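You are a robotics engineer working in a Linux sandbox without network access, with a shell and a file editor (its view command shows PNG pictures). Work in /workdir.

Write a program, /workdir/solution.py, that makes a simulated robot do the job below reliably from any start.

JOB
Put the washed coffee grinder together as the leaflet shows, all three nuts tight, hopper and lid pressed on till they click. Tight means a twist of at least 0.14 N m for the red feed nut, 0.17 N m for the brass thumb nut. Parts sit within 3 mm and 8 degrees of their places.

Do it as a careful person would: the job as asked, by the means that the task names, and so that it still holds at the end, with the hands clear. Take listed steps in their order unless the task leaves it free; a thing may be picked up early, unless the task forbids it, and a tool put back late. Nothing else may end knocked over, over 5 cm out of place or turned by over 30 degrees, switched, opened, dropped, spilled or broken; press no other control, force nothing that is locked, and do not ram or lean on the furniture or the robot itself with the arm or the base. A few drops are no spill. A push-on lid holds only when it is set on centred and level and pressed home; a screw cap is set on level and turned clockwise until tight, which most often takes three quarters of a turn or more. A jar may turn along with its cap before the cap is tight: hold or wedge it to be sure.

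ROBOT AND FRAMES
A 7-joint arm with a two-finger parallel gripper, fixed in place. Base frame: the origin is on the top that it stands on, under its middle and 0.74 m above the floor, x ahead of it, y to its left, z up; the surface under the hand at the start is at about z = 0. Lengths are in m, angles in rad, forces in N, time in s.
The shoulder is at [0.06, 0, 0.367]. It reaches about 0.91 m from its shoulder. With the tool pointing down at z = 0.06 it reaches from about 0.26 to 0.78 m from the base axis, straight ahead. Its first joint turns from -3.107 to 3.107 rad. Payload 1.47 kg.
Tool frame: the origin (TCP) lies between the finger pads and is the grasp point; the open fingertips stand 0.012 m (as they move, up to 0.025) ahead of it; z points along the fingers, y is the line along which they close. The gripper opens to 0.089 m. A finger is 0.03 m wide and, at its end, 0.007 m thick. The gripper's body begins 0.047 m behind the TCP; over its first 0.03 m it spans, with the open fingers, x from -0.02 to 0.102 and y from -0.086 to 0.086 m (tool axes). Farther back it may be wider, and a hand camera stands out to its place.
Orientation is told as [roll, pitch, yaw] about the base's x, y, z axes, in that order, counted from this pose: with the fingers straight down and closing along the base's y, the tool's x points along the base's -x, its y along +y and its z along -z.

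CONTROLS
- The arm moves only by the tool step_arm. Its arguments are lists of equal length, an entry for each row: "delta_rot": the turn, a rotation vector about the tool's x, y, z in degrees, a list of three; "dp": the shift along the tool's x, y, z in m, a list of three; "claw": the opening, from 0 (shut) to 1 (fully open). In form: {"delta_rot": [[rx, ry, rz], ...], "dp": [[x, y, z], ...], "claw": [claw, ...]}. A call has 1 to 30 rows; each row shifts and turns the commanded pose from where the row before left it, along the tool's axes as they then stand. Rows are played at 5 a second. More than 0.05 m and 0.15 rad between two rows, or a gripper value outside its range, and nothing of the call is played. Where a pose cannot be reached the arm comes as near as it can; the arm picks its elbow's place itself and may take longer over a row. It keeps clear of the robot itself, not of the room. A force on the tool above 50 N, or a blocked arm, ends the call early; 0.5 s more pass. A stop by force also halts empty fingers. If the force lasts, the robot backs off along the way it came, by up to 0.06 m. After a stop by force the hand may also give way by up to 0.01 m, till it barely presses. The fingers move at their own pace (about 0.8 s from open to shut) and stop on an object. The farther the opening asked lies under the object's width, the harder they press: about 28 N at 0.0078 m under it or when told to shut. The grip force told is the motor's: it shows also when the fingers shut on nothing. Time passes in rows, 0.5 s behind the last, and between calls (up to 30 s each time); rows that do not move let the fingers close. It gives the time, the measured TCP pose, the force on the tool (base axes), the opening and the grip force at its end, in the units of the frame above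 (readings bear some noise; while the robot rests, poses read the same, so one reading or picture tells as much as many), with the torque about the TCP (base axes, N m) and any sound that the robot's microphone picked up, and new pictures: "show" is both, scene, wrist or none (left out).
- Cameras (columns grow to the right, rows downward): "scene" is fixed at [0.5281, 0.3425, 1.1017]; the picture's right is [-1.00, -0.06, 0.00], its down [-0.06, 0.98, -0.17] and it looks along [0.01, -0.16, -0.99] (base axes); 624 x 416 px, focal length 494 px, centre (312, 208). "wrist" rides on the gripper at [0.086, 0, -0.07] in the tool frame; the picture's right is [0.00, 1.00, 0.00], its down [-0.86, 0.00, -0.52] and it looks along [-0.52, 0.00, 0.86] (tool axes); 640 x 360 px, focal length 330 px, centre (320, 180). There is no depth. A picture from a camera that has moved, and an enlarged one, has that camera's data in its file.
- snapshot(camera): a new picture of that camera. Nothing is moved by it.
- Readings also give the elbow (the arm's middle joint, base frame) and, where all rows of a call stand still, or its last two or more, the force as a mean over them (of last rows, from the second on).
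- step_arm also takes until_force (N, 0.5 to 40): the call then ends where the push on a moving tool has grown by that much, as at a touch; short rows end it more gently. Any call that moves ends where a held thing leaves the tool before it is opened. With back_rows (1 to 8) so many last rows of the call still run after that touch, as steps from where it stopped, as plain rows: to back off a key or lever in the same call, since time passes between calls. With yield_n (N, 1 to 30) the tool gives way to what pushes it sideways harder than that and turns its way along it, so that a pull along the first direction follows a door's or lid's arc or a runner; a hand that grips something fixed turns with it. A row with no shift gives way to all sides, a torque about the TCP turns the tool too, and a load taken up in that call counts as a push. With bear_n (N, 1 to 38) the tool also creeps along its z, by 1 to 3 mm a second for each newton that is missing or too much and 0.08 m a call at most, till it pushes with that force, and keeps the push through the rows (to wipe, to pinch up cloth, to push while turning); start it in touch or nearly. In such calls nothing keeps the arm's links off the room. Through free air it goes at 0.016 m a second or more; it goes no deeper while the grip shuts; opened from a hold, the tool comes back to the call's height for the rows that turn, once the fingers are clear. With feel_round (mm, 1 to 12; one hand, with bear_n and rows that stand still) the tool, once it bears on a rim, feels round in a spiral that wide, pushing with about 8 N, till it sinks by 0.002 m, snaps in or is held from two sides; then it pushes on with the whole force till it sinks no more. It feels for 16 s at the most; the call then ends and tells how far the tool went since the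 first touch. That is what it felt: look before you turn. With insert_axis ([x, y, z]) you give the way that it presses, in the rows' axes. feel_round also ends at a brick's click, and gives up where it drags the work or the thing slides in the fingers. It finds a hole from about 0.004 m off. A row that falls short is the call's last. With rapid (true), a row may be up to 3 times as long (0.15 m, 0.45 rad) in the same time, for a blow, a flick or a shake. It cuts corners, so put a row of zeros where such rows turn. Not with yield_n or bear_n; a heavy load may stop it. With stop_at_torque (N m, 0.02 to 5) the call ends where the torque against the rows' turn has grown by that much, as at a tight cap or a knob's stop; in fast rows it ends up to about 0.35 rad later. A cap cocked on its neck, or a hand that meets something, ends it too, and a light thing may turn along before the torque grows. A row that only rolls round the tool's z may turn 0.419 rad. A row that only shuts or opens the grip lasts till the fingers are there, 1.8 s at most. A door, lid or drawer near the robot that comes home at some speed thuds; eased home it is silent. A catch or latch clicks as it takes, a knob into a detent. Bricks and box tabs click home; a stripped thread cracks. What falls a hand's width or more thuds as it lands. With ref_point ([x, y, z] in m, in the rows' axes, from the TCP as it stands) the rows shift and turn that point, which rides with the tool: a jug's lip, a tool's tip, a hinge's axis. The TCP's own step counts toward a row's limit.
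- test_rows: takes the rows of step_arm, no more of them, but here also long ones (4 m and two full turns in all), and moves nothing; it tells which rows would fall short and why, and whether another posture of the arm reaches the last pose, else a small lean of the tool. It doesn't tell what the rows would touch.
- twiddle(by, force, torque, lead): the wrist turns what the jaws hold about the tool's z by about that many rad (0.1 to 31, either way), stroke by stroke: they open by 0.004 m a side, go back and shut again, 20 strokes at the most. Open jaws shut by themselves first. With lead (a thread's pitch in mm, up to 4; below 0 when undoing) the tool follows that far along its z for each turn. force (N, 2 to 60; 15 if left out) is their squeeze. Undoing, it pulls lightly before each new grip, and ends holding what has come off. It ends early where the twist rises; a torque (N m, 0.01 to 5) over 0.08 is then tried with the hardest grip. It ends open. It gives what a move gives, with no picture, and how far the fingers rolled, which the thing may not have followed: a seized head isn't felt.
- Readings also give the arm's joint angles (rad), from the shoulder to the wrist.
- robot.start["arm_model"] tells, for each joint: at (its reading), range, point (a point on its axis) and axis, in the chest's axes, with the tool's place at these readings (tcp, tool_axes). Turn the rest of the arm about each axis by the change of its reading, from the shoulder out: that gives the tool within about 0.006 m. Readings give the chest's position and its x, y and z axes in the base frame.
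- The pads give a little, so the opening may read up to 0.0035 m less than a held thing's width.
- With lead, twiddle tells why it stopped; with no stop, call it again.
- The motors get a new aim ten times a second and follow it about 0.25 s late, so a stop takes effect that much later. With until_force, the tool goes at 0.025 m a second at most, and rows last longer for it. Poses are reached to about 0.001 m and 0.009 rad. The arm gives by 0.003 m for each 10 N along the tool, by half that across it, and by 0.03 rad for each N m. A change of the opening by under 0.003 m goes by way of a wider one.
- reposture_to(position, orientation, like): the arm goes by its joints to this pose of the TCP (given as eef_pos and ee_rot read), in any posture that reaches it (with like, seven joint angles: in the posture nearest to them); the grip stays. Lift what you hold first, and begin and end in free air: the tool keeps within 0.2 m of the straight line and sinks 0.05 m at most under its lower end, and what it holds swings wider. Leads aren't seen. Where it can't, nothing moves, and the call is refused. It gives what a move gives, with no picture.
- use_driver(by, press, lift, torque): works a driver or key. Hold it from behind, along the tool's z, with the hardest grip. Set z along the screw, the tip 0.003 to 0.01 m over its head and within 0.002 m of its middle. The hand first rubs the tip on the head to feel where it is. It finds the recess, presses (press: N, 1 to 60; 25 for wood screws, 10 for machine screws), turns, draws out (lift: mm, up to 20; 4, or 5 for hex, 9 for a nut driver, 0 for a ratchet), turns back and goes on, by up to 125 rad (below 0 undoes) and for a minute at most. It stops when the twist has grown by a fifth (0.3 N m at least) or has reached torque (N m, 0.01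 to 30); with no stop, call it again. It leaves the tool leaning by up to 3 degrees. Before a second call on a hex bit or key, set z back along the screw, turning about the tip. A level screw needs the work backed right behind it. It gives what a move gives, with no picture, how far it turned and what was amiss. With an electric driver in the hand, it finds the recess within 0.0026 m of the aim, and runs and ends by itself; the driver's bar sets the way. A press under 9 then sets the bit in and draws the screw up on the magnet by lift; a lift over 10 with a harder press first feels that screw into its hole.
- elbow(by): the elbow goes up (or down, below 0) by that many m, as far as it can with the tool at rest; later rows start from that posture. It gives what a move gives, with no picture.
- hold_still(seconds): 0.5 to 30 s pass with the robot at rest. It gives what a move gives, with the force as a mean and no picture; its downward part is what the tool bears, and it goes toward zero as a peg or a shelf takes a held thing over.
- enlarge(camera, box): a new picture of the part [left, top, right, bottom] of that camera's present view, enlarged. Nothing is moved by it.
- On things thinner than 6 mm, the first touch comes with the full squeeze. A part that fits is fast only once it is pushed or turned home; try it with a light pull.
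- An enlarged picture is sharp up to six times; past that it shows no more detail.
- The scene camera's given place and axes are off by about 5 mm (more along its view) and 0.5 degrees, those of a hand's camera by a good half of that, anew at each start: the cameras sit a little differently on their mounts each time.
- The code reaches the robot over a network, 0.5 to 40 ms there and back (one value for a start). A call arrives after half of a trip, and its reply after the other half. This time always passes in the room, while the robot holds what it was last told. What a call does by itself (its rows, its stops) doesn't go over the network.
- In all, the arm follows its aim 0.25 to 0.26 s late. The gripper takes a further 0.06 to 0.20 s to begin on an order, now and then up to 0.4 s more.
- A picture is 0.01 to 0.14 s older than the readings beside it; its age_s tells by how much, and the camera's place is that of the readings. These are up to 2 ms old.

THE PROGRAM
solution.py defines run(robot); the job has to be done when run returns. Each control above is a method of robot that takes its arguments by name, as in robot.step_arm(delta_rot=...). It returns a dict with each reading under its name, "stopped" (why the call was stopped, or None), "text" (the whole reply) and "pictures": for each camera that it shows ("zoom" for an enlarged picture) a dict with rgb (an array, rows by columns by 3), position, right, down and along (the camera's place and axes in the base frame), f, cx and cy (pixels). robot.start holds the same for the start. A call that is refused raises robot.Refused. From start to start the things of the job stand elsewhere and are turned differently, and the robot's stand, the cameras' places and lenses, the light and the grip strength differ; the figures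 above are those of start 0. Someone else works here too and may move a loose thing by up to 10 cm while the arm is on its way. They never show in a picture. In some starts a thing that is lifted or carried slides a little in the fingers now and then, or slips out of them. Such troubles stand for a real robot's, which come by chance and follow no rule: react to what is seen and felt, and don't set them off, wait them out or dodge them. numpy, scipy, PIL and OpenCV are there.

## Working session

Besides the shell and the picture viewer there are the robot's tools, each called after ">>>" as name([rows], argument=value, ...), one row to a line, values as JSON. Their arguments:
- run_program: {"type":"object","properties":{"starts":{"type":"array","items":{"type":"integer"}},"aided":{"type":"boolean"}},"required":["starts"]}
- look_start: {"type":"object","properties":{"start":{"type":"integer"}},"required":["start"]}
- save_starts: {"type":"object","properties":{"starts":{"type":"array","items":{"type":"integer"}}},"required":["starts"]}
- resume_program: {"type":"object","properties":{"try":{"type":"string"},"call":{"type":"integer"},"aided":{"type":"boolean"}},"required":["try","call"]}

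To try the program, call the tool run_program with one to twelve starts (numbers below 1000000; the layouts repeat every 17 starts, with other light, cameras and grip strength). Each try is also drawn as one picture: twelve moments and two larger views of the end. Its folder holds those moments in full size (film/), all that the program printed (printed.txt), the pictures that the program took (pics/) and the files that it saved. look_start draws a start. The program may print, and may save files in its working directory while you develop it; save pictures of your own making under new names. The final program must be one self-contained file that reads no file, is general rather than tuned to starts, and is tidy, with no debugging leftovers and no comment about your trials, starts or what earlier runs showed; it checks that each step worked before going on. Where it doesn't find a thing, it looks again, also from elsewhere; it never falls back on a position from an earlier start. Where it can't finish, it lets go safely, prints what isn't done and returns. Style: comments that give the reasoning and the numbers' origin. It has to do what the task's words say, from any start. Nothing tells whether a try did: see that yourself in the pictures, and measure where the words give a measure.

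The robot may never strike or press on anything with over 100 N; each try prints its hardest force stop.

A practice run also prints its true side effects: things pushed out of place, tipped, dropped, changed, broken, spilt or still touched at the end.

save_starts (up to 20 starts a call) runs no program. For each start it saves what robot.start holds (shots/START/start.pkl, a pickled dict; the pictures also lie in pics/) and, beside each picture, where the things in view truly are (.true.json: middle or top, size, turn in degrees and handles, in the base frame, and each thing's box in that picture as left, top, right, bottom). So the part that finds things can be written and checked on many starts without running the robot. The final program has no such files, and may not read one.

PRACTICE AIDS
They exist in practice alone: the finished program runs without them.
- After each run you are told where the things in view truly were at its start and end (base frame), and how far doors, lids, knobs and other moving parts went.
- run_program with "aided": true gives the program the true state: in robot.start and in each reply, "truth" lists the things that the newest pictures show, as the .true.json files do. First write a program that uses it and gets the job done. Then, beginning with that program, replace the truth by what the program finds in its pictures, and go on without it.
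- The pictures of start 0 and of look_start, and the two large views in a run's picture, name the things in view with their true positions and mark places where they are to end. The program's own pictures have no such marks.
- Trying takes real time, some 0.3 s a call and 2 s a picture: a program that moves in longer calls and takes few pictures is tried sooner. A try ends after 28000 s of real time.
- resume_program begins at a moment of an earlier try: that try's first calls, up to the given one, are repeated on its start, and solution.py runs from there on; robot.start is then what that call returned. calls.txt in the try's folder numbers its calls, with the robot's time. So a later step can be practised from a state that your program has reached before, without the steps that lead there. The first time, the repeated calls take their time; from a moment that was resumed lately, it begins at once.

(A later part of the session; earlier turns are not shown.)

```bash
cd /workdir; cat src/j_build.py
```

```text
# ----------------------------------------------------------------- taking

HOVER = 0.092  # lifts a part 20 mm over the tallest other one
SPARE, LOOSE = 12 * MM, 6 * MM  # how much wider than a part the fingers take it, and leave it
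SQUEEZE = 12 * MM  # asked under its width: the full grip, and a loss shows in the opening
LEANS = np.arange(-7, 12) / 10  # beyond these the hand's casing or its camera meets the table


def spare_for(thing):
    """On the grinder there is no more room to take a part than there was to leave it."""
    return LOOSE if foot_of(thing.kind.shape, thing.pose) > 0.02 else SPARE


def grasp_on(thing, grip, way, lean):
    """The tool pose at which the fingers close on the part, and the part as it
    will then lie in them; None if they cannot hold it that way."""
    shape, T = thing.kind.shape, thing.pose
    closing = T[:3, :3] @ [np.sin(way), -np.cos(way), 0]
    if abs(closing[2]) > 0.55:
        return None
    R = hand((0, 0, 0), np.arctan2(closing[1], closing[0]) + QUARTER, lean)[:3, :3]
    # The fingers' lowest edge goes below the spot where the pads bear.
    spot = apply(T, (0, 0, grip.bears))
    below = (grip.bears - grip.tips if stands(T)
             else min(8 * MM, spot[2] - foot_of(shape, T) - 1.5 * MM))
    # Leaning, that edge is a corner, and the spot lies on the pad's diagonal.
    sine, cosine = abs(np.sin(lean)), np.cos(lean)
    inward = min(15 * MM, below / (sine + cosine)) if lean else 0
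    back = (below - inward * sine) / cosine
    on_pad = np.array([np.sign(lean) * (inward - 15 * MM), 0, tip_reach(grip.width) - back])
    grasp = pose(spot - R @ on_pad, R)
    # The pads square the part up as they close.
    square = pose(spot) @ pose(axes=rot(np.cross(closing, R[:, 1]))) @ pose(-spot)
    return grasp, Thing(thing.kind, inv(grasp) @ square @ T, grip)


def hover_over(grasp):
    """Where the hand comes from: along its fingers, but at most 30 degrees aslant."""
    aside = grasp[:3, 2] * [1, 1, 0]
    slant = min(np.arcsin(norm(aside)), 0.5)
    return shifted(grasp, HOVER * (UP - np.tan(slant) * aside / max(norm(aside), 1e-9)))


def in_the_way(held, grasp):
    """Whether some other bit of the part meets the hand as that comes down."""
    points, grip = apply(held.pose, held.kind.shape.points), held.grip
    body = hand_balls(grip.width)
    body = body[body[:, 3] > 12 * MM]
    for share in (0, 0.1, 0.25):
        x, y, z = (points - share * (inv(grasp) @ hover_over(grasp))[:3, 3]).T
        between = (np.abs(x) < 15.5 * MM) & (z < tip_reach(grip.width))
        # The links close in 45 mm behind the fingertips.
        if (between & ((np.abs(y) > grip.width / 2 + 1.5 * MM) | (z < -0.025))).any():
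            return True
    return (np.linalg.norm(points[:, None] - body[:, :3], axis=2) < body[:, 3]).any()


def room_for(grasp, held, spare, blocks):
    """The least gap as the hand comes in, and as it goes out with the part."""
    way = straight(hover_over(grasp), grasp, 0.012)
    gap = clearance(way, hand_balls(held.grip.width + spare), blocks)
    if apart(way[0], grasp) < MM:
        return gap  # straight up, the part comes free of whatever it touches
    return min(gap, clearance(way[:-1], held.balls(), blocks) + 2 * MM)


def landings(held):
    """The leans of the hand at which it can set the part on the table, best
    first, as (the tilt in which the part comes to rest, its topple, lean)."""
    shape = held.kind.shape
    axis = held.pose[:3, 2]
    leans = wrap(np.arctan2(axis[0], -axis[2]) + np.arange(-90, 90) * WHOLE / 180)
    ups = np.c_[np.sin(leans), 0 * leans, -np.cos(leans)]
    lowest = (ups @ apply(held.pose, shape.points).T).min(1)
    height = ups @ apply(held.pose, shape.weight) - lowest
    # Let go, it turns about the closing line till its weight is lowest.
    rest = np.arange(180)
    for _ in range(90):
        beside = (rest[:, None] + [0, -1, 1, -2, 2]) % 180
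        rest = beside[np.arange(180), height[beside].argmin(1)]
    tilt = np.arccos(np.clip(ups @ axis, -1, 1))[rest]
    if held.kind.shape in REVERSIBLE:
        tilt = np.minimum(tilt, HALF - tilt)
    balls = hand_balls(held.grip.width + SPARE)
    room = (ups @ balls[:, :3].T - balls[:, 3] - 4 * MM * (balls[:, 3] > 0)).min(1) - lowest
    # Not within 10 degrees of toppling the other way.
    sure = (rest == np.roll(rest, 5)) & (rest == np.roll(rest, -5))
    return sorted((round(tilt[k], 1), abs(wrap(leans[k] - leans[rest[k]])), leans[k])
                  for k in np.flatnonzero(sure & (room > 0.5 * MM) & (np.abs(leans) < 1.25)))


class Handling(Workplace):
    """Takes parts up and sets them down."""

    def best_placing(self, held, seat, *gone, least=0.5 * MM):
        """Of the turns that the part may have on its seat, the one that leaves the
        hand the most room, as a pose on the base; None if none leaves the least."""
        kind, options = held.kind, []
        balls, blocks = hand_balls(held.grip.width + LOOSE), self.blocks(*gone)
        for turn in np.arange(0, WHOLE - 1e-6, kind.period or WHOLE / 24):
            place = seat @ flat(0, 0, turn)
            goal = self.base @ place @ inv(held.pose)
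            path = [goal] + straight(goal, shifted(goal, UP * (kind.entry + 0.025)), 0.015)
            gap, twist = clearance(path, balls, blocks), abs(stance(goal)[3])
            if gap > least and twist < MAX_TWIST:
                options.append((twist * MM - min(gap, 0.008), place, path))
        options.sort(key=lambda option: option[0])
        return next((place for _, place, path in options if self.reaches(path)), None)

    def grasps(self, thing, seat, *gone):
        """Grasps that have room, as (tool pose, part in hand, prospect). First
        come those from which the part can go on its seat (prospect -1), then
        those that can set it down most nearly upright (prospect: its tilt then).
        Things named as gone are left out of the reckoning."""
        kind, blocks, ranked = thing.kind, self.blocks(thing, *gone), {}
        upright, spare = stands(thing.pose), spare_for(thing)
        for (n, grip), lean in itertools.product(enumerate(kind.grips), LEANS):
            for way in grip.ways:
                found = grasp_on(thing, grip, way, lean)
                if found is None or abs(stance(found[0])[3]) > MAX_TWIST:
                    continue
                if upright:
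                    tilt, cost = 0, n + abs(np.sin(way)) * (grip.ways is ASKEW)
                else:
                    tilt, topple, _ = (landings(found[1]) + [(HALF, HALF, 0)])[0]
                    off_level = abs(thing.pose[2, :2] @ [np.sin(way), -np.cos(way)])
                    cost = 4 * topple + 8 * round(off_level, 1)
                cost = round(cost + abs(lean), 1)
                ranked.setdefault((tilt, cost), []).append(found)
                if upright and n == 0 and abs(lean) < 0.65:
                    ranked.setdefault((-1, cost), []).append(found)
        for (prospect, _), group in sorted(ranked.items()):
            options = []
            for grasp, held in group:
                balls = hand_balls(held.grip.width + spare)
                body = balls[balls[:, 3] > 0]
                gap = room_for(grasp, held, spare, blocks)
                over_table = (apply(grasp, body[:, :3])[:, 2] - body[:, 3]).min()
                if gap > (spare - LOOSE) / 2 and over_table > 4 * MM:
                    options.append((abs(stance(grasp)[3]) * MM - min(gap, 0.015), grasp, held))
            for _, grasp, held in sorted(options, key=lambda option: option[0]):
                way = straight(grasp, hover_over(grasp)) + [shifted(hover_over(grasp), 0.04 * UP)]
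                if (self.reaches([grasp] + way) and not in_the_way(held, grasp)
                        and (prospect >= 0 or self.best_placing(held, seat, thing) is not None)):
                    yield grasp, held, prospect

    def best_grasp(self, thing, seat, *gone):
        for grasp, held, prospect in itertools.islice(self.grasps(thing, seat, *gone), 60):
            if self.can_go(hover_over(grasp), *straight(hover_over(grasp), grasp)):
                return grasp, held, prospect
        return None

    def measure(self, thing):
        """The standing part's pose from a close picture; tells whether it is there."""
        shape, period = thing.kind.shape, thing.kind.period
        pictures = [self.eyes.hand_view(thing.points())]
        give, others = [2 * MM, 2 * MM, 0, 0, 0, 0.15 * (period > 0)], self.standing(thing)
        # From afar, the chute looks much the same turned about.
        ways = [thing.pose] + [thing.pose @ flat(0, 0, HALF)] * (shape is CHUTE)
        for steps in (np.zeros(1), np.arange(-9, 10, 3) * MM):
            guesses = [shifted(T, (x, y, 0)) for T in ways for x in steps for y in steps]
            T, share = best_fit(shape, guesses, pictures, give, blockers=others, reach=2.5 * MM)
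            if share > 0.8:
                break
        # A square hole or a lug is too small to be sure of from afar.
        turns = np.arange(0, period, 0.2) if shape in (SWEEPER, CONE, RING_BURR) else [0]
        thing.pose, share = best_fit(shape, [T @ flat(0, 0, turn) for turn in turns], pictures,
                                     give, blockers=others, reach=MM)
        thing.measured = share > SURE
        return thing.measured

    def give_up_on(self, thing, why):
        """Forgets a part's pose, all but where to start looking."""
        self.loose.remove(thing)
        self.lost[thing.kind] = thing.pose[:3, 3]
        raise Trouble(why)

    def approach(self, thing, seat):
        """Brings the hand over the part and checks it there. Returns the grasp
        as best_grasp does, or None if there is no room for one."""
        kind = thing.kind
        for _ in range(5):
            found = self.best_grasp(thing, seat)
            if found is None:
                return None
            grasp, held, prospect = found
            self.arm.opening = held.grip.width + spare_for(thing)
            self.go(hover_over(grasp), then=grasp)
            if not thing.on_table():
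                return found  # it has just been examined
            before = thing.pose
            self.take_in(self.eyes.hand_view(), within=(before, 0.16))
            if apart(thing.pose, before) > 0.01:
                continue
            if not self.measure(thing):
                self.give_up_on(thing, "it is no longer where it was")
            # The same grasp again, on the part as it really stands.
            turn = wrap(yaw_of(thing.pose) - yaw_of(before), kind.period) if kind.period else 0
            follows = turn * (held.grip.ways is not ANY_WAY)
            grasp = pose(thing.pose[:3, 3]) @ flat(0, 0, follows) @ pose(-before[:3, 3]) @ grasp
            held.pose = inv(grasp) @ thing.pose
            if (room_for(grasp, held, SPARE, self.blocks(thing)) > 2 * MM and abs(follows) < 0.15
                    and (prospect >= 0 or self.best_placing(held, seat, thing) is not None)):
                return grasp, held, prospect
        raise Trouble("it keeps turning up elsewhere")

    def pick(self, thing, grasp, held):
        arm, hover = self.arm, hover_over(grasp)
        arm.move(hover)
        if not arm.move(shifted(grasp, 3 * MM * UP), step=5 * MM, until_force=6):
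            arm.move(hover, step=0.02)
            self.give_up_on(thing, "the fingers met something on the way down")
        arm.move(grasp)
        arm.settle(grasp)
        held.pose = shifted(held.pose, (inv(arm.tool) @ grasp)[:3, 3] * [1, 0, 1])
        arm.grip(held.grip.width - SQUEEZE)
        if not self.holds(held):
            arm.rest()  # the fingers may be late
        if not self.holds(held):
            arm.grip(held.grip.width + spare_for(thing))
            arm.move(hover, step=0.02)
            self.give_up_on(thing, "the fingers did not close on it")
        self.loose.remove(thing)
        self.held = held
        if thing.on_table():
            # While it still stands there, its height is known: a picture does the rest.
            T, share = self.fit_in_hand(self.see_in_hand(), [np.eye(4)], 0.7 * MM, 0.1 * MM, 0.005)
            held.pose = T if share > SURE else held.pose
        arm.move(hover, step=0.02)
        self.feel_grip()

    def holds(self, held):
        # The pads give by up to 3.5 mm.
        return -5 * MM < self.arm.width - held.grip.width < 3 * MM

    def feel_grip(self):
        if not self.holds(self.held):
            raise Slipped("the fingers no longer hold it")

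    def see_in_hand(self):
        picture = self.eyes.hand_view(apply(self.arm.tool, self.held.points()))
        self.feel_grip()
        return picture

    def fit_in_hand(self, picture, slides, level, down, swing):
        """The held part's pose in the tool, and the share of its edges found.
        The slides to start from and the gives are about the middle of the pads:
        level along them, straight down, and turning between them."""
        held, tool = self.held, picture.tool
        upright = rot([0, -stance(tool)[5], 0])
        pads = tool @ pose((0, 0, tip_reach(held.grip.width) - 7 * MM), upright)
        guesses = [pads @ S @ inv(pads) @ tool @ held.pose for S in slides]
        give = [level, 0.3 * MM, down, 0.005, swing, 0.05 * (held.kind.period > 0)]
        T, _ = best_fit(held.kind.shape, guesses, [picture], give, frame=pads)
        T, share, _ = fit(held.kind.shape, T, [picture], give, pads, reach=MM)
        return inv(tool) @ T, share

    def look_in_hand(self):
        """Measures how the part lies in the fingers; tells whether that worked."""
        picture = self.see_in_hand()
        T, share = self.fit_in_hand(picture, [np.eye(4)], 0.5 * MM, 0.2 * MM, 0.005)
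        if share < 0.65 or not close(T, self.held.pose, 0.6 * MM, 0.03):
            # It has slid or swung. The camera looks 31 degrees aslant and can hardly
            # tell a slide down from one along the pads, but down is the likelier.
            slides = [pose((x * MM, 0, z * MM), rot([0, swing, 0])) for x, z, swing in
                      itertools.product((0, -3, 3), (2, 0, 4.5, 7), (0, -0.15, 0.15))]
            slid, more = self.fit_in_hand(picture, slides, MM, 2.5 * MM, 0.05)
            if more > share - 0.02:
                T, share = slid, more
        if share > 0.5:
            self.held.pose = T
        return share > 0.5

    def release(self, by):
        self.arm.grip(self.held.grip.width + by)
        thing, self.held = self.held, None
        return thing

    def spot_costs(self, spots, blocks, radius):
        """For spots on the table: the room round a part of that radius there, and a
        cost that is least with room to spare and where the hand can lean any way."""
        room = np.min([b.distance(spots + UP * min(0.066, b.frame[2, 3])) for b in blocks], 0)
        out = np.hypot(*(spots - SHOULDER)[:, :2].T)
        return room - radius, (np.maximum(np.abs(out - 0.49) - 0.13, 0)
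                               - np.minimum(room - radius, 0.07))

    def landing_poses(self):
        """Tool poses that set the held part on a free spot, best first, each
        with the part as it then rests, if it does not topple."""
        held, blocks, ground = self.held, self.blocks(), self.ground()
        shape, balls = held.kind.shape, hand_balls(held.grip.width + SPARE)
        room, cost = self.spot_costs(ground, blocks, shape.radius)
        spots = []
        for k in np.argsort(cost + 0.15 * np.linalg.norm(ground - self.arm.tool[:3, 3], axis=1)):
            if room[k] > 0.015 and all(norm(ground[k] - other) > 0.05 for other in spots):
                spots.append(ground[k])
        options = landings(held)
        for _, topple, lean in options[:1] + options[2::3]:
            for spot, twist in itertools.product(spots[:20], (0, 0.8, -0.8, 1.5, -1.5, 2.2, -2.2)):
                T = hand((0, 0, 0), stance(pose(spot, HAND_DOWN))[0] + twist, lean) @ held.pose
                T = set_on(shape, shifted(T, spot - apply(T, shape.weight)))
                goal = T @ inv(held.pose)
                way = [shifted(goal, z * UP) for z in np.linspace(0, HOVER, 4)]
                if clearance(way, balls, blocks) > 8 * MM and self.reaches(way):
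                    yield goal, Thing(held.kind, T) if topple < 0.05 else None

    def set_down(self, seat):
        """Sets the held part down as nearly upright as the hand can, and so that
        the next grasp gets further with it."""
        arm = self.arm
        self.look_in_hand()
        for n, (goal, thing) in enumerate(itertools.islice(self.landing_poses(), 80)):
            if thing is not None and n < 40:
                prospect = next(self.grasps(thing, seat), (0, 0, HALF))[2]
                same_spot = not stands(thing.pose) and apart(goal, arm.tool) < 0.06
                if same_spot or prospect > tilt_of(thing.pose) - 0.3:
                    continue
            if self.can_go(shifted(goal, HOVER * UP), goal):
                break
        else:
            raise Trouble("there is no free spot to set it on")
        self.go(shifted(goal, HOVER * UP), then=goal)
        self.feel_grip()
        self.put_down(goal[2, 3], steady=thing is not None)

    def put_down(self, z, steady):
        """Lowers the hand till the part touches, at about that height, and lets go."""
        arm = self.arm
        arm.lower(z - 4 * MM, force=4, step=4 * MM)
        T = arm.tool @ self.held.pose
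        kind = self.release(SPARE).kind
        steady = steady and stands(T) and abs(T[2, 3]) < 5 * MM
        T = flat(*T[:2, 3], yaw_of(T)) if steady else T
        self.loose.append(Thing(kind, T, doubt=not steady))
        arm.move(shifted(arm.aim, HOVER * UP), step=0.02)

    def shifts(self, thing):
        """Level shifts that drive the part into nothing and towards no edge of the
        table, best first. Chance decides between like ones, so a second try differs."""
        shape, points, blocks = thing.kind.shape, thing.points()[::3], self.blocks(thing)
        spot, ground = apply(thing.pose, shape.weight) * [1, 1, 0], self.ground()

        def hazards(shift):
            touching = np.min([block.distance(points + shift) for block in blocks], 0) < 2 * MM
            outside = np.linalg.norm(ground - spot - shift, axis=1).min()
            return np.array([touching.mean() / 0.05, max(outside, 0.02) / (5 * MM)])

        shifts = np.array([rot(UP * way)[:, 0] * far for way in ANY_WAY for far in (0.04, 0.08)])
        # Pushed on its broad side a part goes straightest, and one on its edge falls over.
        depths = np.ptp(points @ shifts.T, axis=0) / np.linalg.norm(shifts, axis=1)
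        costs = self.spot_costs(spot + shifts, blocks, shape.radius)[1] + 0.3 * depths
        for shift in shifts[np.argsort(costs + CHANCE.uniform(0, 0.02, len(costs)))]:
            if all((hazards(k * shift) < hazards(0) + 1).all() for k in (0.1, 0.3, 0.6, 1)):
                yield shift

    def pushes(self, thing):
        """Tool poses from which the flat of the shut fingers can push the part, each with
        the shift. They push low on a standing part, so that it slides, high on a fallen one."""
        shape, balls, blocks = thing.kind.shape, hand_balls(0), self.blocks(thing)
        own, heights = blocks_of(shape, thing.pose), thing.points()[:, 2]
        z = max(heights.min() + 3 * MM, (heights.max() - 0.015) * (not stands(thing.pose)))
        x, y, _ = apply(thing.pose, shape.weight)
        for shift, aside, lean, side in itertools.product(
                self.shifts(thing), (0, 9 * MM, -9 * MM), (0, 0.3, -0.3, 0.6, -0.6, 0.9), (1, -1)):
            heading = np.arctan2(shift[1], shift[0]) + side * QUARTER
            tips = apply(flat(x, y, heading, z), (aside, 0, 15 * MM * abs(np.sin(lean))))
            T = hand(tips, heading, lean) @ pose(-UP * tip_reach(0))
            if abs(stance(T)[3]) > MAX_TWIST:
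                continue
            for back in np.arange(0, 0.15, 3 * MM):
                start = shifted(T, -back * shift / norm(shift))
                way = straight(shifted(start, HOVER * UP), start, 0.012)
                if clearance(way, balls, own) > 3 * MM:
                    break
            way += straight(start, shifted(start, shift), 0.012)
            if clearance(way, balls, blocks) > 3 * MM and self.reaches(way[::2]):
                yield start, shift

    def push_clear(self, thing):
        """Pushes the part out of its corner, with less than the 5 N that shift the base."""
        arm = self.arm
        for start, shift in itertools.islice(self.pushes(thing), 30):
            hover = shifted(start, HOVER * UP)
            if self.can_go(hover, start, shifted(start, shift)):
                arm.grip(0)
                self.go(hover, then=start)
                if not arm.lower(start[2, 3], force=4, step=4 * MM):
                    arm.move(shifted(start, shift), step=5 * MM, until_force=4)
                    thing.pose = shifted(thing.pose, (arm.tool - start)[:3, 3] * [1, 1, 0])
                    arm.move(shifted(arm.aim, -0.1 * (arm.aim - start)[:3, 3]))
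                arm.move(at_height(arm.aim, hover[2, 3]), step=0.02)
                return
        self.give_up_on(thing, "the hand cannot get at it")

    def make_room(self, thing, seat):
        """Moves aside the neighbour that keeps the hand from the part, or else the part."""
        for other in sorted(self.loose, key=lambda t: apart(t.pose, thing.pose))[1:4]:
            if self.best_grasp(thing, seat, other) is not None:
                found = self.approach(other, other.kind.seats[0])
                if found is not None:
                    self.pick(other, *found[:2])
                    return self.set_down(other.kind.seats[0])
        thing.doubt = True
        if thing.measured:
            self.push_clear(thing)

    def fetch(self, kind, seat):
        """Ends with a part of that kind in a grip that will do for fitting it."""
        for _ in range(12):
            # A missing one is found before its twin goes on, as it may be in the way.
            while [t.kind for t in self.loose + self.fitted].count(kind) < len(kind.seats):
                self.look_for(kind)
            # Of two, the one nearer the base is best taken while the grinder is lower.
            thing = min((t for t in self.loose if t.kind is kind),
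                        key=lambda t: apart(t.pose, self.base))
            if thing.doubt:
                self.loose.remove(thing)
                self.lost[kind] = thing.pose[:3, 3]
                self.examine(kind, thing.pose)
                continue
            found = self.approach(thing, seat)
            if found is None:
                self.make_room(thing, seat)
                continue
            grasp, held, prospect = found
            self.pick(thing, grasp, held)
            if prospect < 0:
                return
            self.set_down(seat)
        raise Trouble("no grip on it will do for fitting it")
```

```bash
cd /workdir; cat src/k_fit.py src/h_eyes.py src/f_room.py
```

```text
# ---------------------------------------------------------------- fitting

PITCH = 1.25  # mm; the threads are M8
THREAD = 7.5 * MM  # how high over its seat a nut rests on its thread's start
TIGHT = 0.22  # N m: the 0.14 and 0.17 asked for, and the wrist's noise of 0.02 on top
SEATED = 2 * MM  # the job allows 3 mm, and a picture tells a height to about 1 mm
ATTEMPTS = 10
# Radii and angles of a spiral with 0.6 mm between its steps and between its
# turns, which is less than the holes' play, out to 2.6 mm.
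SPIRAL = [(0.6 * MM * np.sqrt(k / np.pi), 2 * np.sqrt(k * np.pi)) for k in range(60)]
GIVE = 0.15 * MM  # by which the arm yields sideways to each newton


def excess(kind, T, place):
    """How much higher a part stands anywhere than it may till it is screwed or pressed home."""
    allowed = SEATED + THREAD * (kind.shape in THREADED) + 3 * MM * (kind.shape in CLICKING)
    return apply(T - place, kind.shape.points)[:, 2].max() - allowed


class Assembly(Handling):
    """Fits the parts one by one."""

    def goal_for(self, place, over=0.0):
        """The tool pose that has the held part that high over its place."""
        return shifted(self.base @ place @ inv(self.held.pose), UP * over)

    def placing(self, seat):
        # The grasp was chosen with room to spare, but no part lies quite as planned.
        place = self.best_placing(self.held, seat, least=-0.5 * MM)
        if place is None:
            raise Trouble("it cannot go on from this grip")
        return place

    def bring(self, seat):
        """Brings the held part just over its stud, shaft or socket. Returns its place."""
        kind, arm = self.held.kind, self.arm
        over = max(kind.entry + 0.025, BASE.height + 0.015 - seat[2, 3])
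        place = self.placing(seat)
        self.go(self.goal_for(place, over), then=self.goal_for(place))
        if not self.base_stayed():
            self.measure_base()
            place = self.placing(seat)
            self.go(self.goal_for(place, over), then=self.goal_for(place))
        arm.move(self.goal_for(place, kind.entry + 0.025), step=0.02)
        before = self.held.pose
        if not self.look_in_hand():
            raise Trouble("it does not lie in the fingers as it did")
        if not close(before, self.held.pose, 2 * MM, 0.04):
            place = self.placing(seat)
            self.go(self.goal_for(place, kind.entry + 0.025))
        arm.move(self.goal_for(place, kind.entry + 2 * MM), step=0.01)
        if not arm.settle(self.goal_for(place, kind.entry + 2 * MM)):
            raise Trouble("the hand does not come to rest over its place")
        return place

    def feel_for_hole(self):
        """Rubs the held part round in a spiral till it sinks; tells whether it did.
        The spiral gives way to side pushes of over 3 N, as 5 N shift the base."""
        arm, part = self.arm, self.arm.tool @ self.held.pose
        middle = pose(part[:3, 3] + (arm.aim - arm.tool)[:3, 3])
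        grip, level = inv(middle) @ arm.aim, arm.tool[2, 3]
        for radius, angle in SPIRAL:
            # A part that is not round also rocks, by as much at 70 mm from its axis.
            rock = radius / 0.07 * np.sin(1.7 * angle) * (self.held.kind.period > 0)
            goal = middle @ flat(radius * np.cos(angle), radius * np.sin(angle), rock) @ grip
            arm.play([at_height(goal, arm.tool[2, 3] - 2.2 * MM)] * 3)  # some 5 N
            push, twist = arm.force * [1, 1, 0], arm.torque[2]
            if arm.tool[2, 3] < level - 1.2 * MM:  # a rim gives by 0.5 mm at the most
                arm.move(shifted(arm.aim, GIVE * push))
                return True
            middle = shifted(middle, 1.5 * GIVE * push * max(1 - 3 / max(norm(push), 1e-6), 0))
            middle = middle @ flat(0, 0, 0.05 * (twist - np.clip(twist, -0.15, 0.15)))
        arm.move(at_height(middle @ grip, level))
        return False

    def slide_on(self, place):
        """Lowers the held part with a light push, to its place, its thread or its
        catch. The studs have a shoulder to stick on, besides their ends. Tells
        whether it went on freely."""
        arm, shape = self.arm, self.held.kind.shape
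        goal = self.goal_for(place, THREAD * (shape in THREADED))[2, 3]
        if shape is LID:
            # Its tapered plug falls into place from here, with no push on the hopper.
            arm.lower(goal + 2.5 * MM, force=2, step=MM)
            return True
        # The plate is only 1.2 mm high in the middle while one end rests on a shoulder.
        enough = {PLATE: 0.6 * MM, HOPPER: 4 * MM}.get(shape, 1.5 * MM)
        for attempt in range(8):
            arm.lower(goal - 4 * MM, force=6)
            self.feel_grip()
            short = arm.tool[2, 3] - goal
            if short < enough:
                return attempt == 0
            if not self.feel_for_hole():
                break
        # Up to 7 mm may be a slide in the fingers; the picture afterwards tells.
        if short > 7 * MM:
            raise Trouble("it sticks %.0f mm short of its place" % (short / MM))
        return False

    def press_home(self):
        """Presses the hopper's rim or the lid's knob with the fingertips till it
        clicks, or with 25 N. Let go, the part is free to snap down."""
        arm, part = self.arm, self.fitted[-1]
        opening = 46 * MM * (part.kind.shape is HOPPER)  # the tips are 7 mm thick
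        top = part.kind.shape.height + tip_reach(opening)
        touch = hand(apply(self.base @ part.pose, (0, 0, top)), stance(self.base)[0])
        over, near = shifted(touch, 0.025 * UP), shifted(touch, 6 * MM * UP)
        arm.grip(opening)
        self.go(over)
        arm.move(near, step=5 * MM)
        arm.settle(near)
        snaps = arm.heard.count("snap")
        arm.lower(touch[2, 3] - 0.01, force=1.5, step=0.5 * MM)
        # 3 N sideways on the knob pop the hopper's catch. Held back, the tool creeps
        # outward by 0.45 of that, so it is aimed inward and gives way to the rest.
        way, aims = -UP - 0.45 * rot(UP * stance(touch)[0])[:, 0], [arm.aim]
        while arm.heard.count("snap") == snaps and arm.force[2] < 25 and len(aims) < 40:
            aims.append(shifted(arm.aim, 0.6 * MM * way + GIVE * arm.force * [1, 1, 0]))
            arm.play(aims[-1:] * 3)
        arm.play(aims[::-1] + straight(aims[0], at_height(aims[0], over[2, 3])))

    def reseat_hopper(self):
        """A push on the lid does not latch the hopper under it, so that is lifted
        by its wall and set home anew. 24 mm over its foot, the fingertips leave
        the pads clear of the lid's rim."""
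        arm, hopper = self.arm, self.fitted[-2]
        width = hopper.kind.grips[0].width
        over_foot = 24 * MM + tip_reach(width)
        grasp = hand(apply(self.base @ hopper.pose, (0, 0, over_foot)), stance(self.base)[0])
        over = shifted(grasp, HOVER * UP)
        arm.opening = width + SPARE
        self.go(over)
        arm.settle(over)
        if not arm.lower(grasp[2, 3], force=3, step=4 * MM):
            arm.settle(grasp)
            arm.grip(width - SQUEEZE)
            arm.move(shifted(arm.aim, 0.02 * UP), step=4 * MM)
            arm.lower(grasp[2, 3] - 6 * MM, force=6)
            arm.grip(width + LOOSE)
        arm.move(at_height(arm.aim, over[2, 3]), step=0.02)

    def latch(self, shape):
        """Sees to it that the part's catch holds, and any under it."""
        needed = CLICKING.index(shape) + 1
        if self.arm.catches() < needed:
            self.press_home()
        if self.arm.catches() < needed and shape is LID:
            self.reseat_hopper()
        if self.arm.catches() < needed:
            raise Trouble("it has not clicked home")

    def see_on_seat(self, kind, place):
        """The pose of the part on its stud, shaft or socket, at whatever height;
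        None if it is not there."""
        shape, goal = kind.shape, self.base @ place
        give = [0.5 * MM, 0.5 * MM, 1.5 * MM, 0.01, 0.01, 0.05 * (kind.period > 0)]
        pictures = [self.eyes.hand_view(apply(goal, shape.points))]
        guesses = [shifted(goal, UP * z * MM) for z in (0, 4, 8)]
        T, share = best_fit(shape, guesses, pictures, give, blockers=self.grinder())
        if share < 0.65 or excess(kind, T, place) > 0:
            middle = apply(goal, shape.weight) + UP * kind.entry / 2
            pictures = self.close_ups(middle, max(shape.radius, (kind.entry + shape.height) / 2))
            guesses = [shifted(goal, UP * z) for z in np.arange(0, kind.entry, 3 * MM)]
            other, more = best_fit(shape, guesses, pictures, give, blockers=self.grinder())
            if more > SURE:
                return other
        return T if share > SURE else None

    def confirm(self, kind, place):
        """Notes the part as fitted if it is seen on its seat, its thread or its catch."""
        T = self.see_on_seat(kind, place)
        if T is None:
            self.measure_base()  # it may have been pushed
            T = self.see_on_seat(kind, place)
        if T is None:
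            self.lost[kind] = (self.base @ place)[:3, 3]
            raise Trouble("it is not to be seen on its seat")
        if excess(kind, T, place) > 0:
            self.loose.append(Thing(kind, T))
            raise Trouble("it sits %.0f mm too high" % ((T - place)[2, 3] / MM))
        self.fitted.append(Thing(kind, at_height(place, T[2, 3])))

    def rise_over(self, kind, place):
        """Straight up, till the fingertips are clear of the part and the studs."""
        top = max(place[2, 3] + kind.shape.height + THREAD, BASE.height * (kind.shape is SLEEVE))
        self.arm.move(at_height(self.arm.aim, top + 0.042), step=0.02)

    def put_on(self, kind, seat):
        self.fetch(kind, seat)
        place = self.bring(seat)
        freely = self.slide_on(place)
        self.release(LOOSE)
        self.rise_over(kind, place)
        self.confirm(kind, place)
        if not freely:
            self.measure_base()

    def recover(self, kind, seat):
        """After a trouble: gets the hand clear and empty, and finds what fell."""
        arm, held = self.arm, self.held
        if held is None:
            return
        where = arm.tool @ held.pose
        with contextlib.suppress(Slipped):
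            arm.grip(held.grip.width - SQUEEZE)  # a stop may have halted the fingers
        if arm.width > arm.opening + 3 * MM:
            if apart(where, self.base) < 0.1:
                arm.move(at_height(arm.aim, max(arm.aim[2, 3], 0.2)), step=5 * MM, until_force=15)
            return self.set_down(held.kind.seats[0])
        self.held, self.lost[held.kind] = None, where[:3, 3]
        if held.kind is kind and apart(where, self.base @ seat) < 0.03:
            self.confirm(kind, seat)  # it may have fallen into place
        else:
            self.look_for(held.kind)

    def screw_down(self, nut):
        """One go at a nut that sits on its thread. Tells whether the twist rose."""
        arm, grip, seat = self.arm, nut.kind.grips[0], nut.kind.seats[0]
        over_foot = grip.tips + tip_reach(grip.width)
        goal = hand(apply(self.base @ nut.pose, (0, 0, over_foot)), stance(self.base)[0])
        arm.opening = grip.width + SPARE
        self.go(shifted(goal, 0.025 * UP))
        arm.settle(shifted(goal, 0.025 * UP))
        if arm.lower(goal[2, 3], step=4 * MM):
            raise Trouble("the fingers met something on the way down")
        arm.settle(goal)
        joint = arm.joints[6]
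        # The hand follows the thread whether the nut does or not, so it ends
        # before the fingertips reach what the nut sits on.
        while (left := arm.tool[2, 3] - (seat[2, 3] + over_foot - 3 * MM)) > 0.3 * MM:
            arm.special("twiddle", by=min(WHOLE * left / MM / PITCH, 30), torque=TIGHT, lead=PITCH)
            if arm.stopped or arm.reply["fingers rolled"] < 1:
                break
        tight = "torque asked for" in arm.stopped
        arm.opening = arm.width
        self.rise_over(nut.kind, nut.pose)
        arm.unwind(joint)
        return tight

    def tighten(self):
        """Screws the last fitted nut down till it is tight on its seat. One that
        stays tight a little higher is taken, up to what the job allows."""
        for allowed in np.linspace(SEATED, 2.9 * MM, 4):
            nut = self.fitted[-1]
            seat = at_height(nut.pose, nut.kind.seats[0][2, 3])
            tight = self.screw_down(nut)
            self.fitted.pop()
            self.confirm(nut.kind, seat)
            if tight and self.fitted[-1].pose[2, 3] - seat[2, 3] < allowed:
                return
        raise Trouble("it does not get tight on its seat")

    def fit_part(self, kind, seat):
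        count = len(self.fitted)
        for attempt in range(ATTEMPTS):
            try:
                if attempt:
                    self.recover(kind, seat)
                if len(self.fitted) == count:
                    self.put_on(kind, seat)
                if kind.shape in THREADED:
                    self.tighten()
                if kind.shape in CLICKING:
                    self.latch(kind.shape)
                return
            except Trouble as trouble:
                print("%s: %s" % (kind.name, trouble))
        raise Trouble("the %s would not go on" % kind.name)

    def leave(self):
        """Lets go of anything held and takes the hand well clear."""
        try:
            if self.held:
                self.recover(self.held.kind, self.held.kind.seats[0])
        finally:
            if self.held:
                self.put_down(0, steady=False)  # on whatever is under it
            self.go(from_stance([stance(self.arm.aim)[0], 0.31, HIGH, 0, 0, 0]))


def run(robot):
    job = Assembly(robot)
    steps = [(kind, seat) for kind in STEPS for seat in kind.seats]
    try:
        job.unfold()
        job.survey()
        job.calibrate()
        while steps:
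            job.fit_part(*steps[0])
            print("fitted: %s" % steps.pop(0)[0].name)
    except Trouble as trouble:
        print("stopped: %s" % trouble)
    try:
        job.leave()
    except Trouble as trouble:
        print("while leaving: %s" % trouble)
    if steps:
        print("not done: %s" % ", ".join(kind.name for kind, _ in steps))
    else:
        print("the grinder is assembled")
# ---------------------------------------------------------------- cameras

class Eyes:
    """Takes pictures. The hand camera's place is taken from the tool's pose and
    a mount that gets corrected, since the one told is some mm off."""

    def __init__(self, robot, arm):
        self.robot, self.arm = robot, arm
        self.wide = Picture.of(robot.start["pictures"]["wrist"])
        self.told = self.mount = inv(arm.tool) @ self.wide.camera
        self.scene_error = np.zeros(3)

    def hand_view(self, points=None):
        """A picture from the hand, enlarged to the points if any are given."""
        self.arm.rest()
        if points is None:
            shot = self.robot.snapshot(camera="wrist")["pictures"]["wrist"]
        else:
            self.wide.camera, size = self.arm.tool @ self.mount, self.wide.size
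            uv = self.wide.pixels(points)
            half = size * np.clip(((np.ptp(uv, axis=0) + 30) / size).max(), 0.2, 0.98) / 2
            middle = np.clip((uv.min(0) + uv.max(0)) / 2, half, size - half)
            frame = np.r_[middle - half, middle + half].tolist()
            shot = self.robot.enlarge(camera="wrist", box=frame)["pictures"]["zoom"]
        picture = Picture.of(shot)
        # The camera's axes are told more finely than the tool's angles.
        picture.tool = pose(self.arm.tool[:3, 3], (picture.camera @ inv(self.told))[:3, :3])
        picture.camera = picture.tool @ self.mount
        picture.in_front = fingers(picture.tool, self.arm.width)
        for shape, T in picture.in_front:
            picture.hidden |= picture.silhouette(shape, T)
        return picture

    def scene_view(self):
        """The scene picture, pieced together from enlarged ninths of it."""
        whole = Picture.of(self.robot.snapshot(camera="scene")["pictures"]["scene"])
        width, height = whole.size
        rgb = cv2.resize(whole.rgb, (3 * width, 3 * height), interpolation=cv2.INTER_CUBIC)
        _, table = table_colour(np.log(blur(rgb, 2) + 10))
        for i, j in itertools.product(range(3), repeat=2):
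            window = np.s_[j * height:(j + 1) * height, i * width:(i + 1) * width]
            if table[window].mean() > 0.04:
                frame = (np.array([i, j, i + 1, j + 1]) / 3 * [width, height, width, height])
                shot = self.robot.enlarge(camera="scene", box=frame.tolist())["pictures"]["zoom"]
                tile = cv2.resize(shot["rgb"], (width, height))
                # Each ninth has an exposure of its own.
                gain = np.median(((rgb[window] + 1.0) / (tile + 1.0))[table[window]], axis=0)
                rgb[window] = np.clip(tile * gain, 0, 255)
        picture = Picture(rgb, shifted(whole.camera, -self.scene_error), 3 * whole.f,
                          3 * whole.centre + 1)
        self.mask_arm(picture)
        return picture

    def mask_arm(self, picture):
        """The white arm could pass for the leaflet, and the fingers for a part."""
        arm, own = self.arm, hand_balls(self.arm.width)
        links = arm.chain.balls(arm.joints)
        between = np.linspace(links[:-1], links[1:], 5).reshape(-1, 4)
        balls = np.vstack([between, np.c_[apply(arm.tool, own[:, :3]), own[:, 3]]])
        depths = apply(inv(picture.camera), balls[:, :3])[:, 2]
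        for (u, v), radius, depth in zip(picture.pixels(balls[:, :3]), balls[:, 3], depths):
            if depth > 0.1:
                size = picture.f * (radius + 6 * MM) / depth
                cv2.circle(picture.hidden, (int(u), int(v)), int(size), 1, -1)

# ------------------------------------------------------------------- room

class Block:
    """Room that something takes up: a box at T from lo to hi, or the cylinder
    within it, less its bore. A slope cuts it down to a wedge that rises along its y."""

    def __init__(self, T, lo, hi, cylinder=False, bore=0.0, slope=None):
        lo, hi = np.array(lo), np.array(hi)
        self.frame = T @ pose((lo + hi) / 2)
        self.half, self.bore, self.slope = (hi - lo) / 2, bore, slope
        self.corner = self.half[:2].min() if cylinder else 0.0
        self.top = self.frame[2, 3] + np.abs(T[2, :3]) @ self.half

    def distance(self, points):
        p = apply(inv(self.frame), points)
        q = np.abs(p) - self.half
        x, y = q[..., 0] + self.corner, q[..., 1] + self.corner
        side = np.hypot(np.maximum(x, 0), np.maximum(y, 0)) - self.corner
        if self.bore:
            side = np.maximum(side, self.bore - np.hypot(p[..., 0], p[..., 1]))
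        distance = np.hypot(np.maximum(side, 0), np.maximum(q[..., 2], 0))
        if self.slope:
            rise = (p[..., 2] - self.slope * p[..., 1]) / np.hypot(1, self.slope)
            return np.maximum(distance, rise)
        return distance


def blocks_of(shape, T):
    if shape is LEAFLET:
        # 10 mm are added all round, for a place that is known from afar only.
        return [Block(T, (-0.22, -0.11, 0), (0.22, 0.048, 0.275), slope=275 / 158),
                Block(T, (-0.22, 0.048, 0), (0.22, 0.1, 0.275))]
    solids = [s for s in shape.solids if not s.cut]
    blocks = [Block(T, lump.min(0), lump.max(0), True, solid.profile[:, 0].min() * MM)
              if isinstance(solid, Lathe) else Block(T, lump.min(0), lump.max(0))
              for solid, lump in zip(solids, shape.lumps)]
    if shape is BASE:
        blocks.append(Block(T, (-0.08, -0.045, 0), (0.08, 0.055, 0.07)))
    return blocks


# The robot's own stand, as the scene camera shows it: the plate, the round
# foot under it and the arm's column on it.
STAND = [Block(np.eye(4), (-0.13, -0.127, 0.065), (0.144, 0.222, 0.102)),
         Block(np.eye(4), (-0.12, -0.12, 0), (0.12, 0.12, 0.07), cylinder=True),
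         Block(np.eye(4), (0.005, -0.055, 0.1), (0.115, 0.055, 0.42), cylinder=True)]

TABLE = Block(np.eye(4), (-2, -2, -1), (2, 2, 0))
# Any loose part may have been moved unseen, so the hand travels over the tallest.
CLUTTER = Block(np.eye(4), (-2, -2, 0), (2, 2, HOPPER.height))

# One finger as it hides things from the hand camera, 1 mm larger all round:
# its pad's face at y = 0, its tip at z = 0.
FINGER = Shape(box(-17, 17, -1, 8.5, -70, 1), box(-10, 10, 0, 14, -70, -6),
               box(-17, 17, 0, 36, -90, -32))


def fingers(tool, width):
    return [(FINGER, tool @ flat(0, 0, turn) @ pose((0, width / 2, tip_reach(width))))
            for turn in (0, HALF)]


def hand_balls(width):
    """The hand as balls (x, y, z, radius) in the tool frame, from side views of it."""
    # A finger, by (x, y out from its pad, z from its tip, radius) in mm. Its
    # outer link swings from 33 mm out to 46 mm as the hand shuts.
    finger = [(x, y, z, 0) for x in range(-15, 16, 5) for y in (0, 7) for z in (0, -6, -13, -22)]
    finger += [(x, 7, z, 7) for x in (-9, 0, 9) for z in (-15, -24, -34)]
    shut = 1 - width / FULL_WIDTH
    link = np.linspace((10, -44), (33 + 13 * shut, -79 + 13 * shut), 5)
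    finger += [(x, y, z, 10) for x in (-7, 7) for y, z in link]
    finger = np.array(finger) * MM + [0, width / 2, tip_reach(width), 0]
    body = [(x, y, -62, 15) for x in (-6, 13) for y in range(-36, 37, 18)]
    body += [(3, y, z, r) for y in (-24, 0, 24) for z, r in ((-85, 28), (-110, 31))]
    body += [(0, y, -135, 38) for y in (-12, 12)] + [(0, 0, -168, 54), (0, 0, -215, 55)]
    casing = [(-45, y, z, 13) for y in (-14, 0, 14) for z in (-90, -106)]  # on the hand's back
    camera = [(x, y, z, 14) for x, z in ((84, -73), (98, -78), (88, -86))
              for y in (-5, 5)] + [(68, 0, -95, 12), (50, 0, -106, 14)]
    return np.vstack([finger, finger * [1, -1, 1, 1], np.array(body + casing + camera) * MM])


def clearance(poses, balls, blocks):
    """The least gap between the balls, carried through the poses, and the blocks."""
    poses = np.array(poses)
    points = balls[:, :3] @ poses[:, :3, :3].transpose(0, 2, 1) + poses[:, None, :3, 3]
    gap = 0.05  # more than this is of no interest
    for block in blocks:
        near = block.distance(poses[:, :3, 3]) < 0.2 + 0.15 * (block.half[2] > 0.1)
        if near.any():
            gap = min(gap, (block.distance(points[near]) - balls[:, 3]).min())
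    return gap
```

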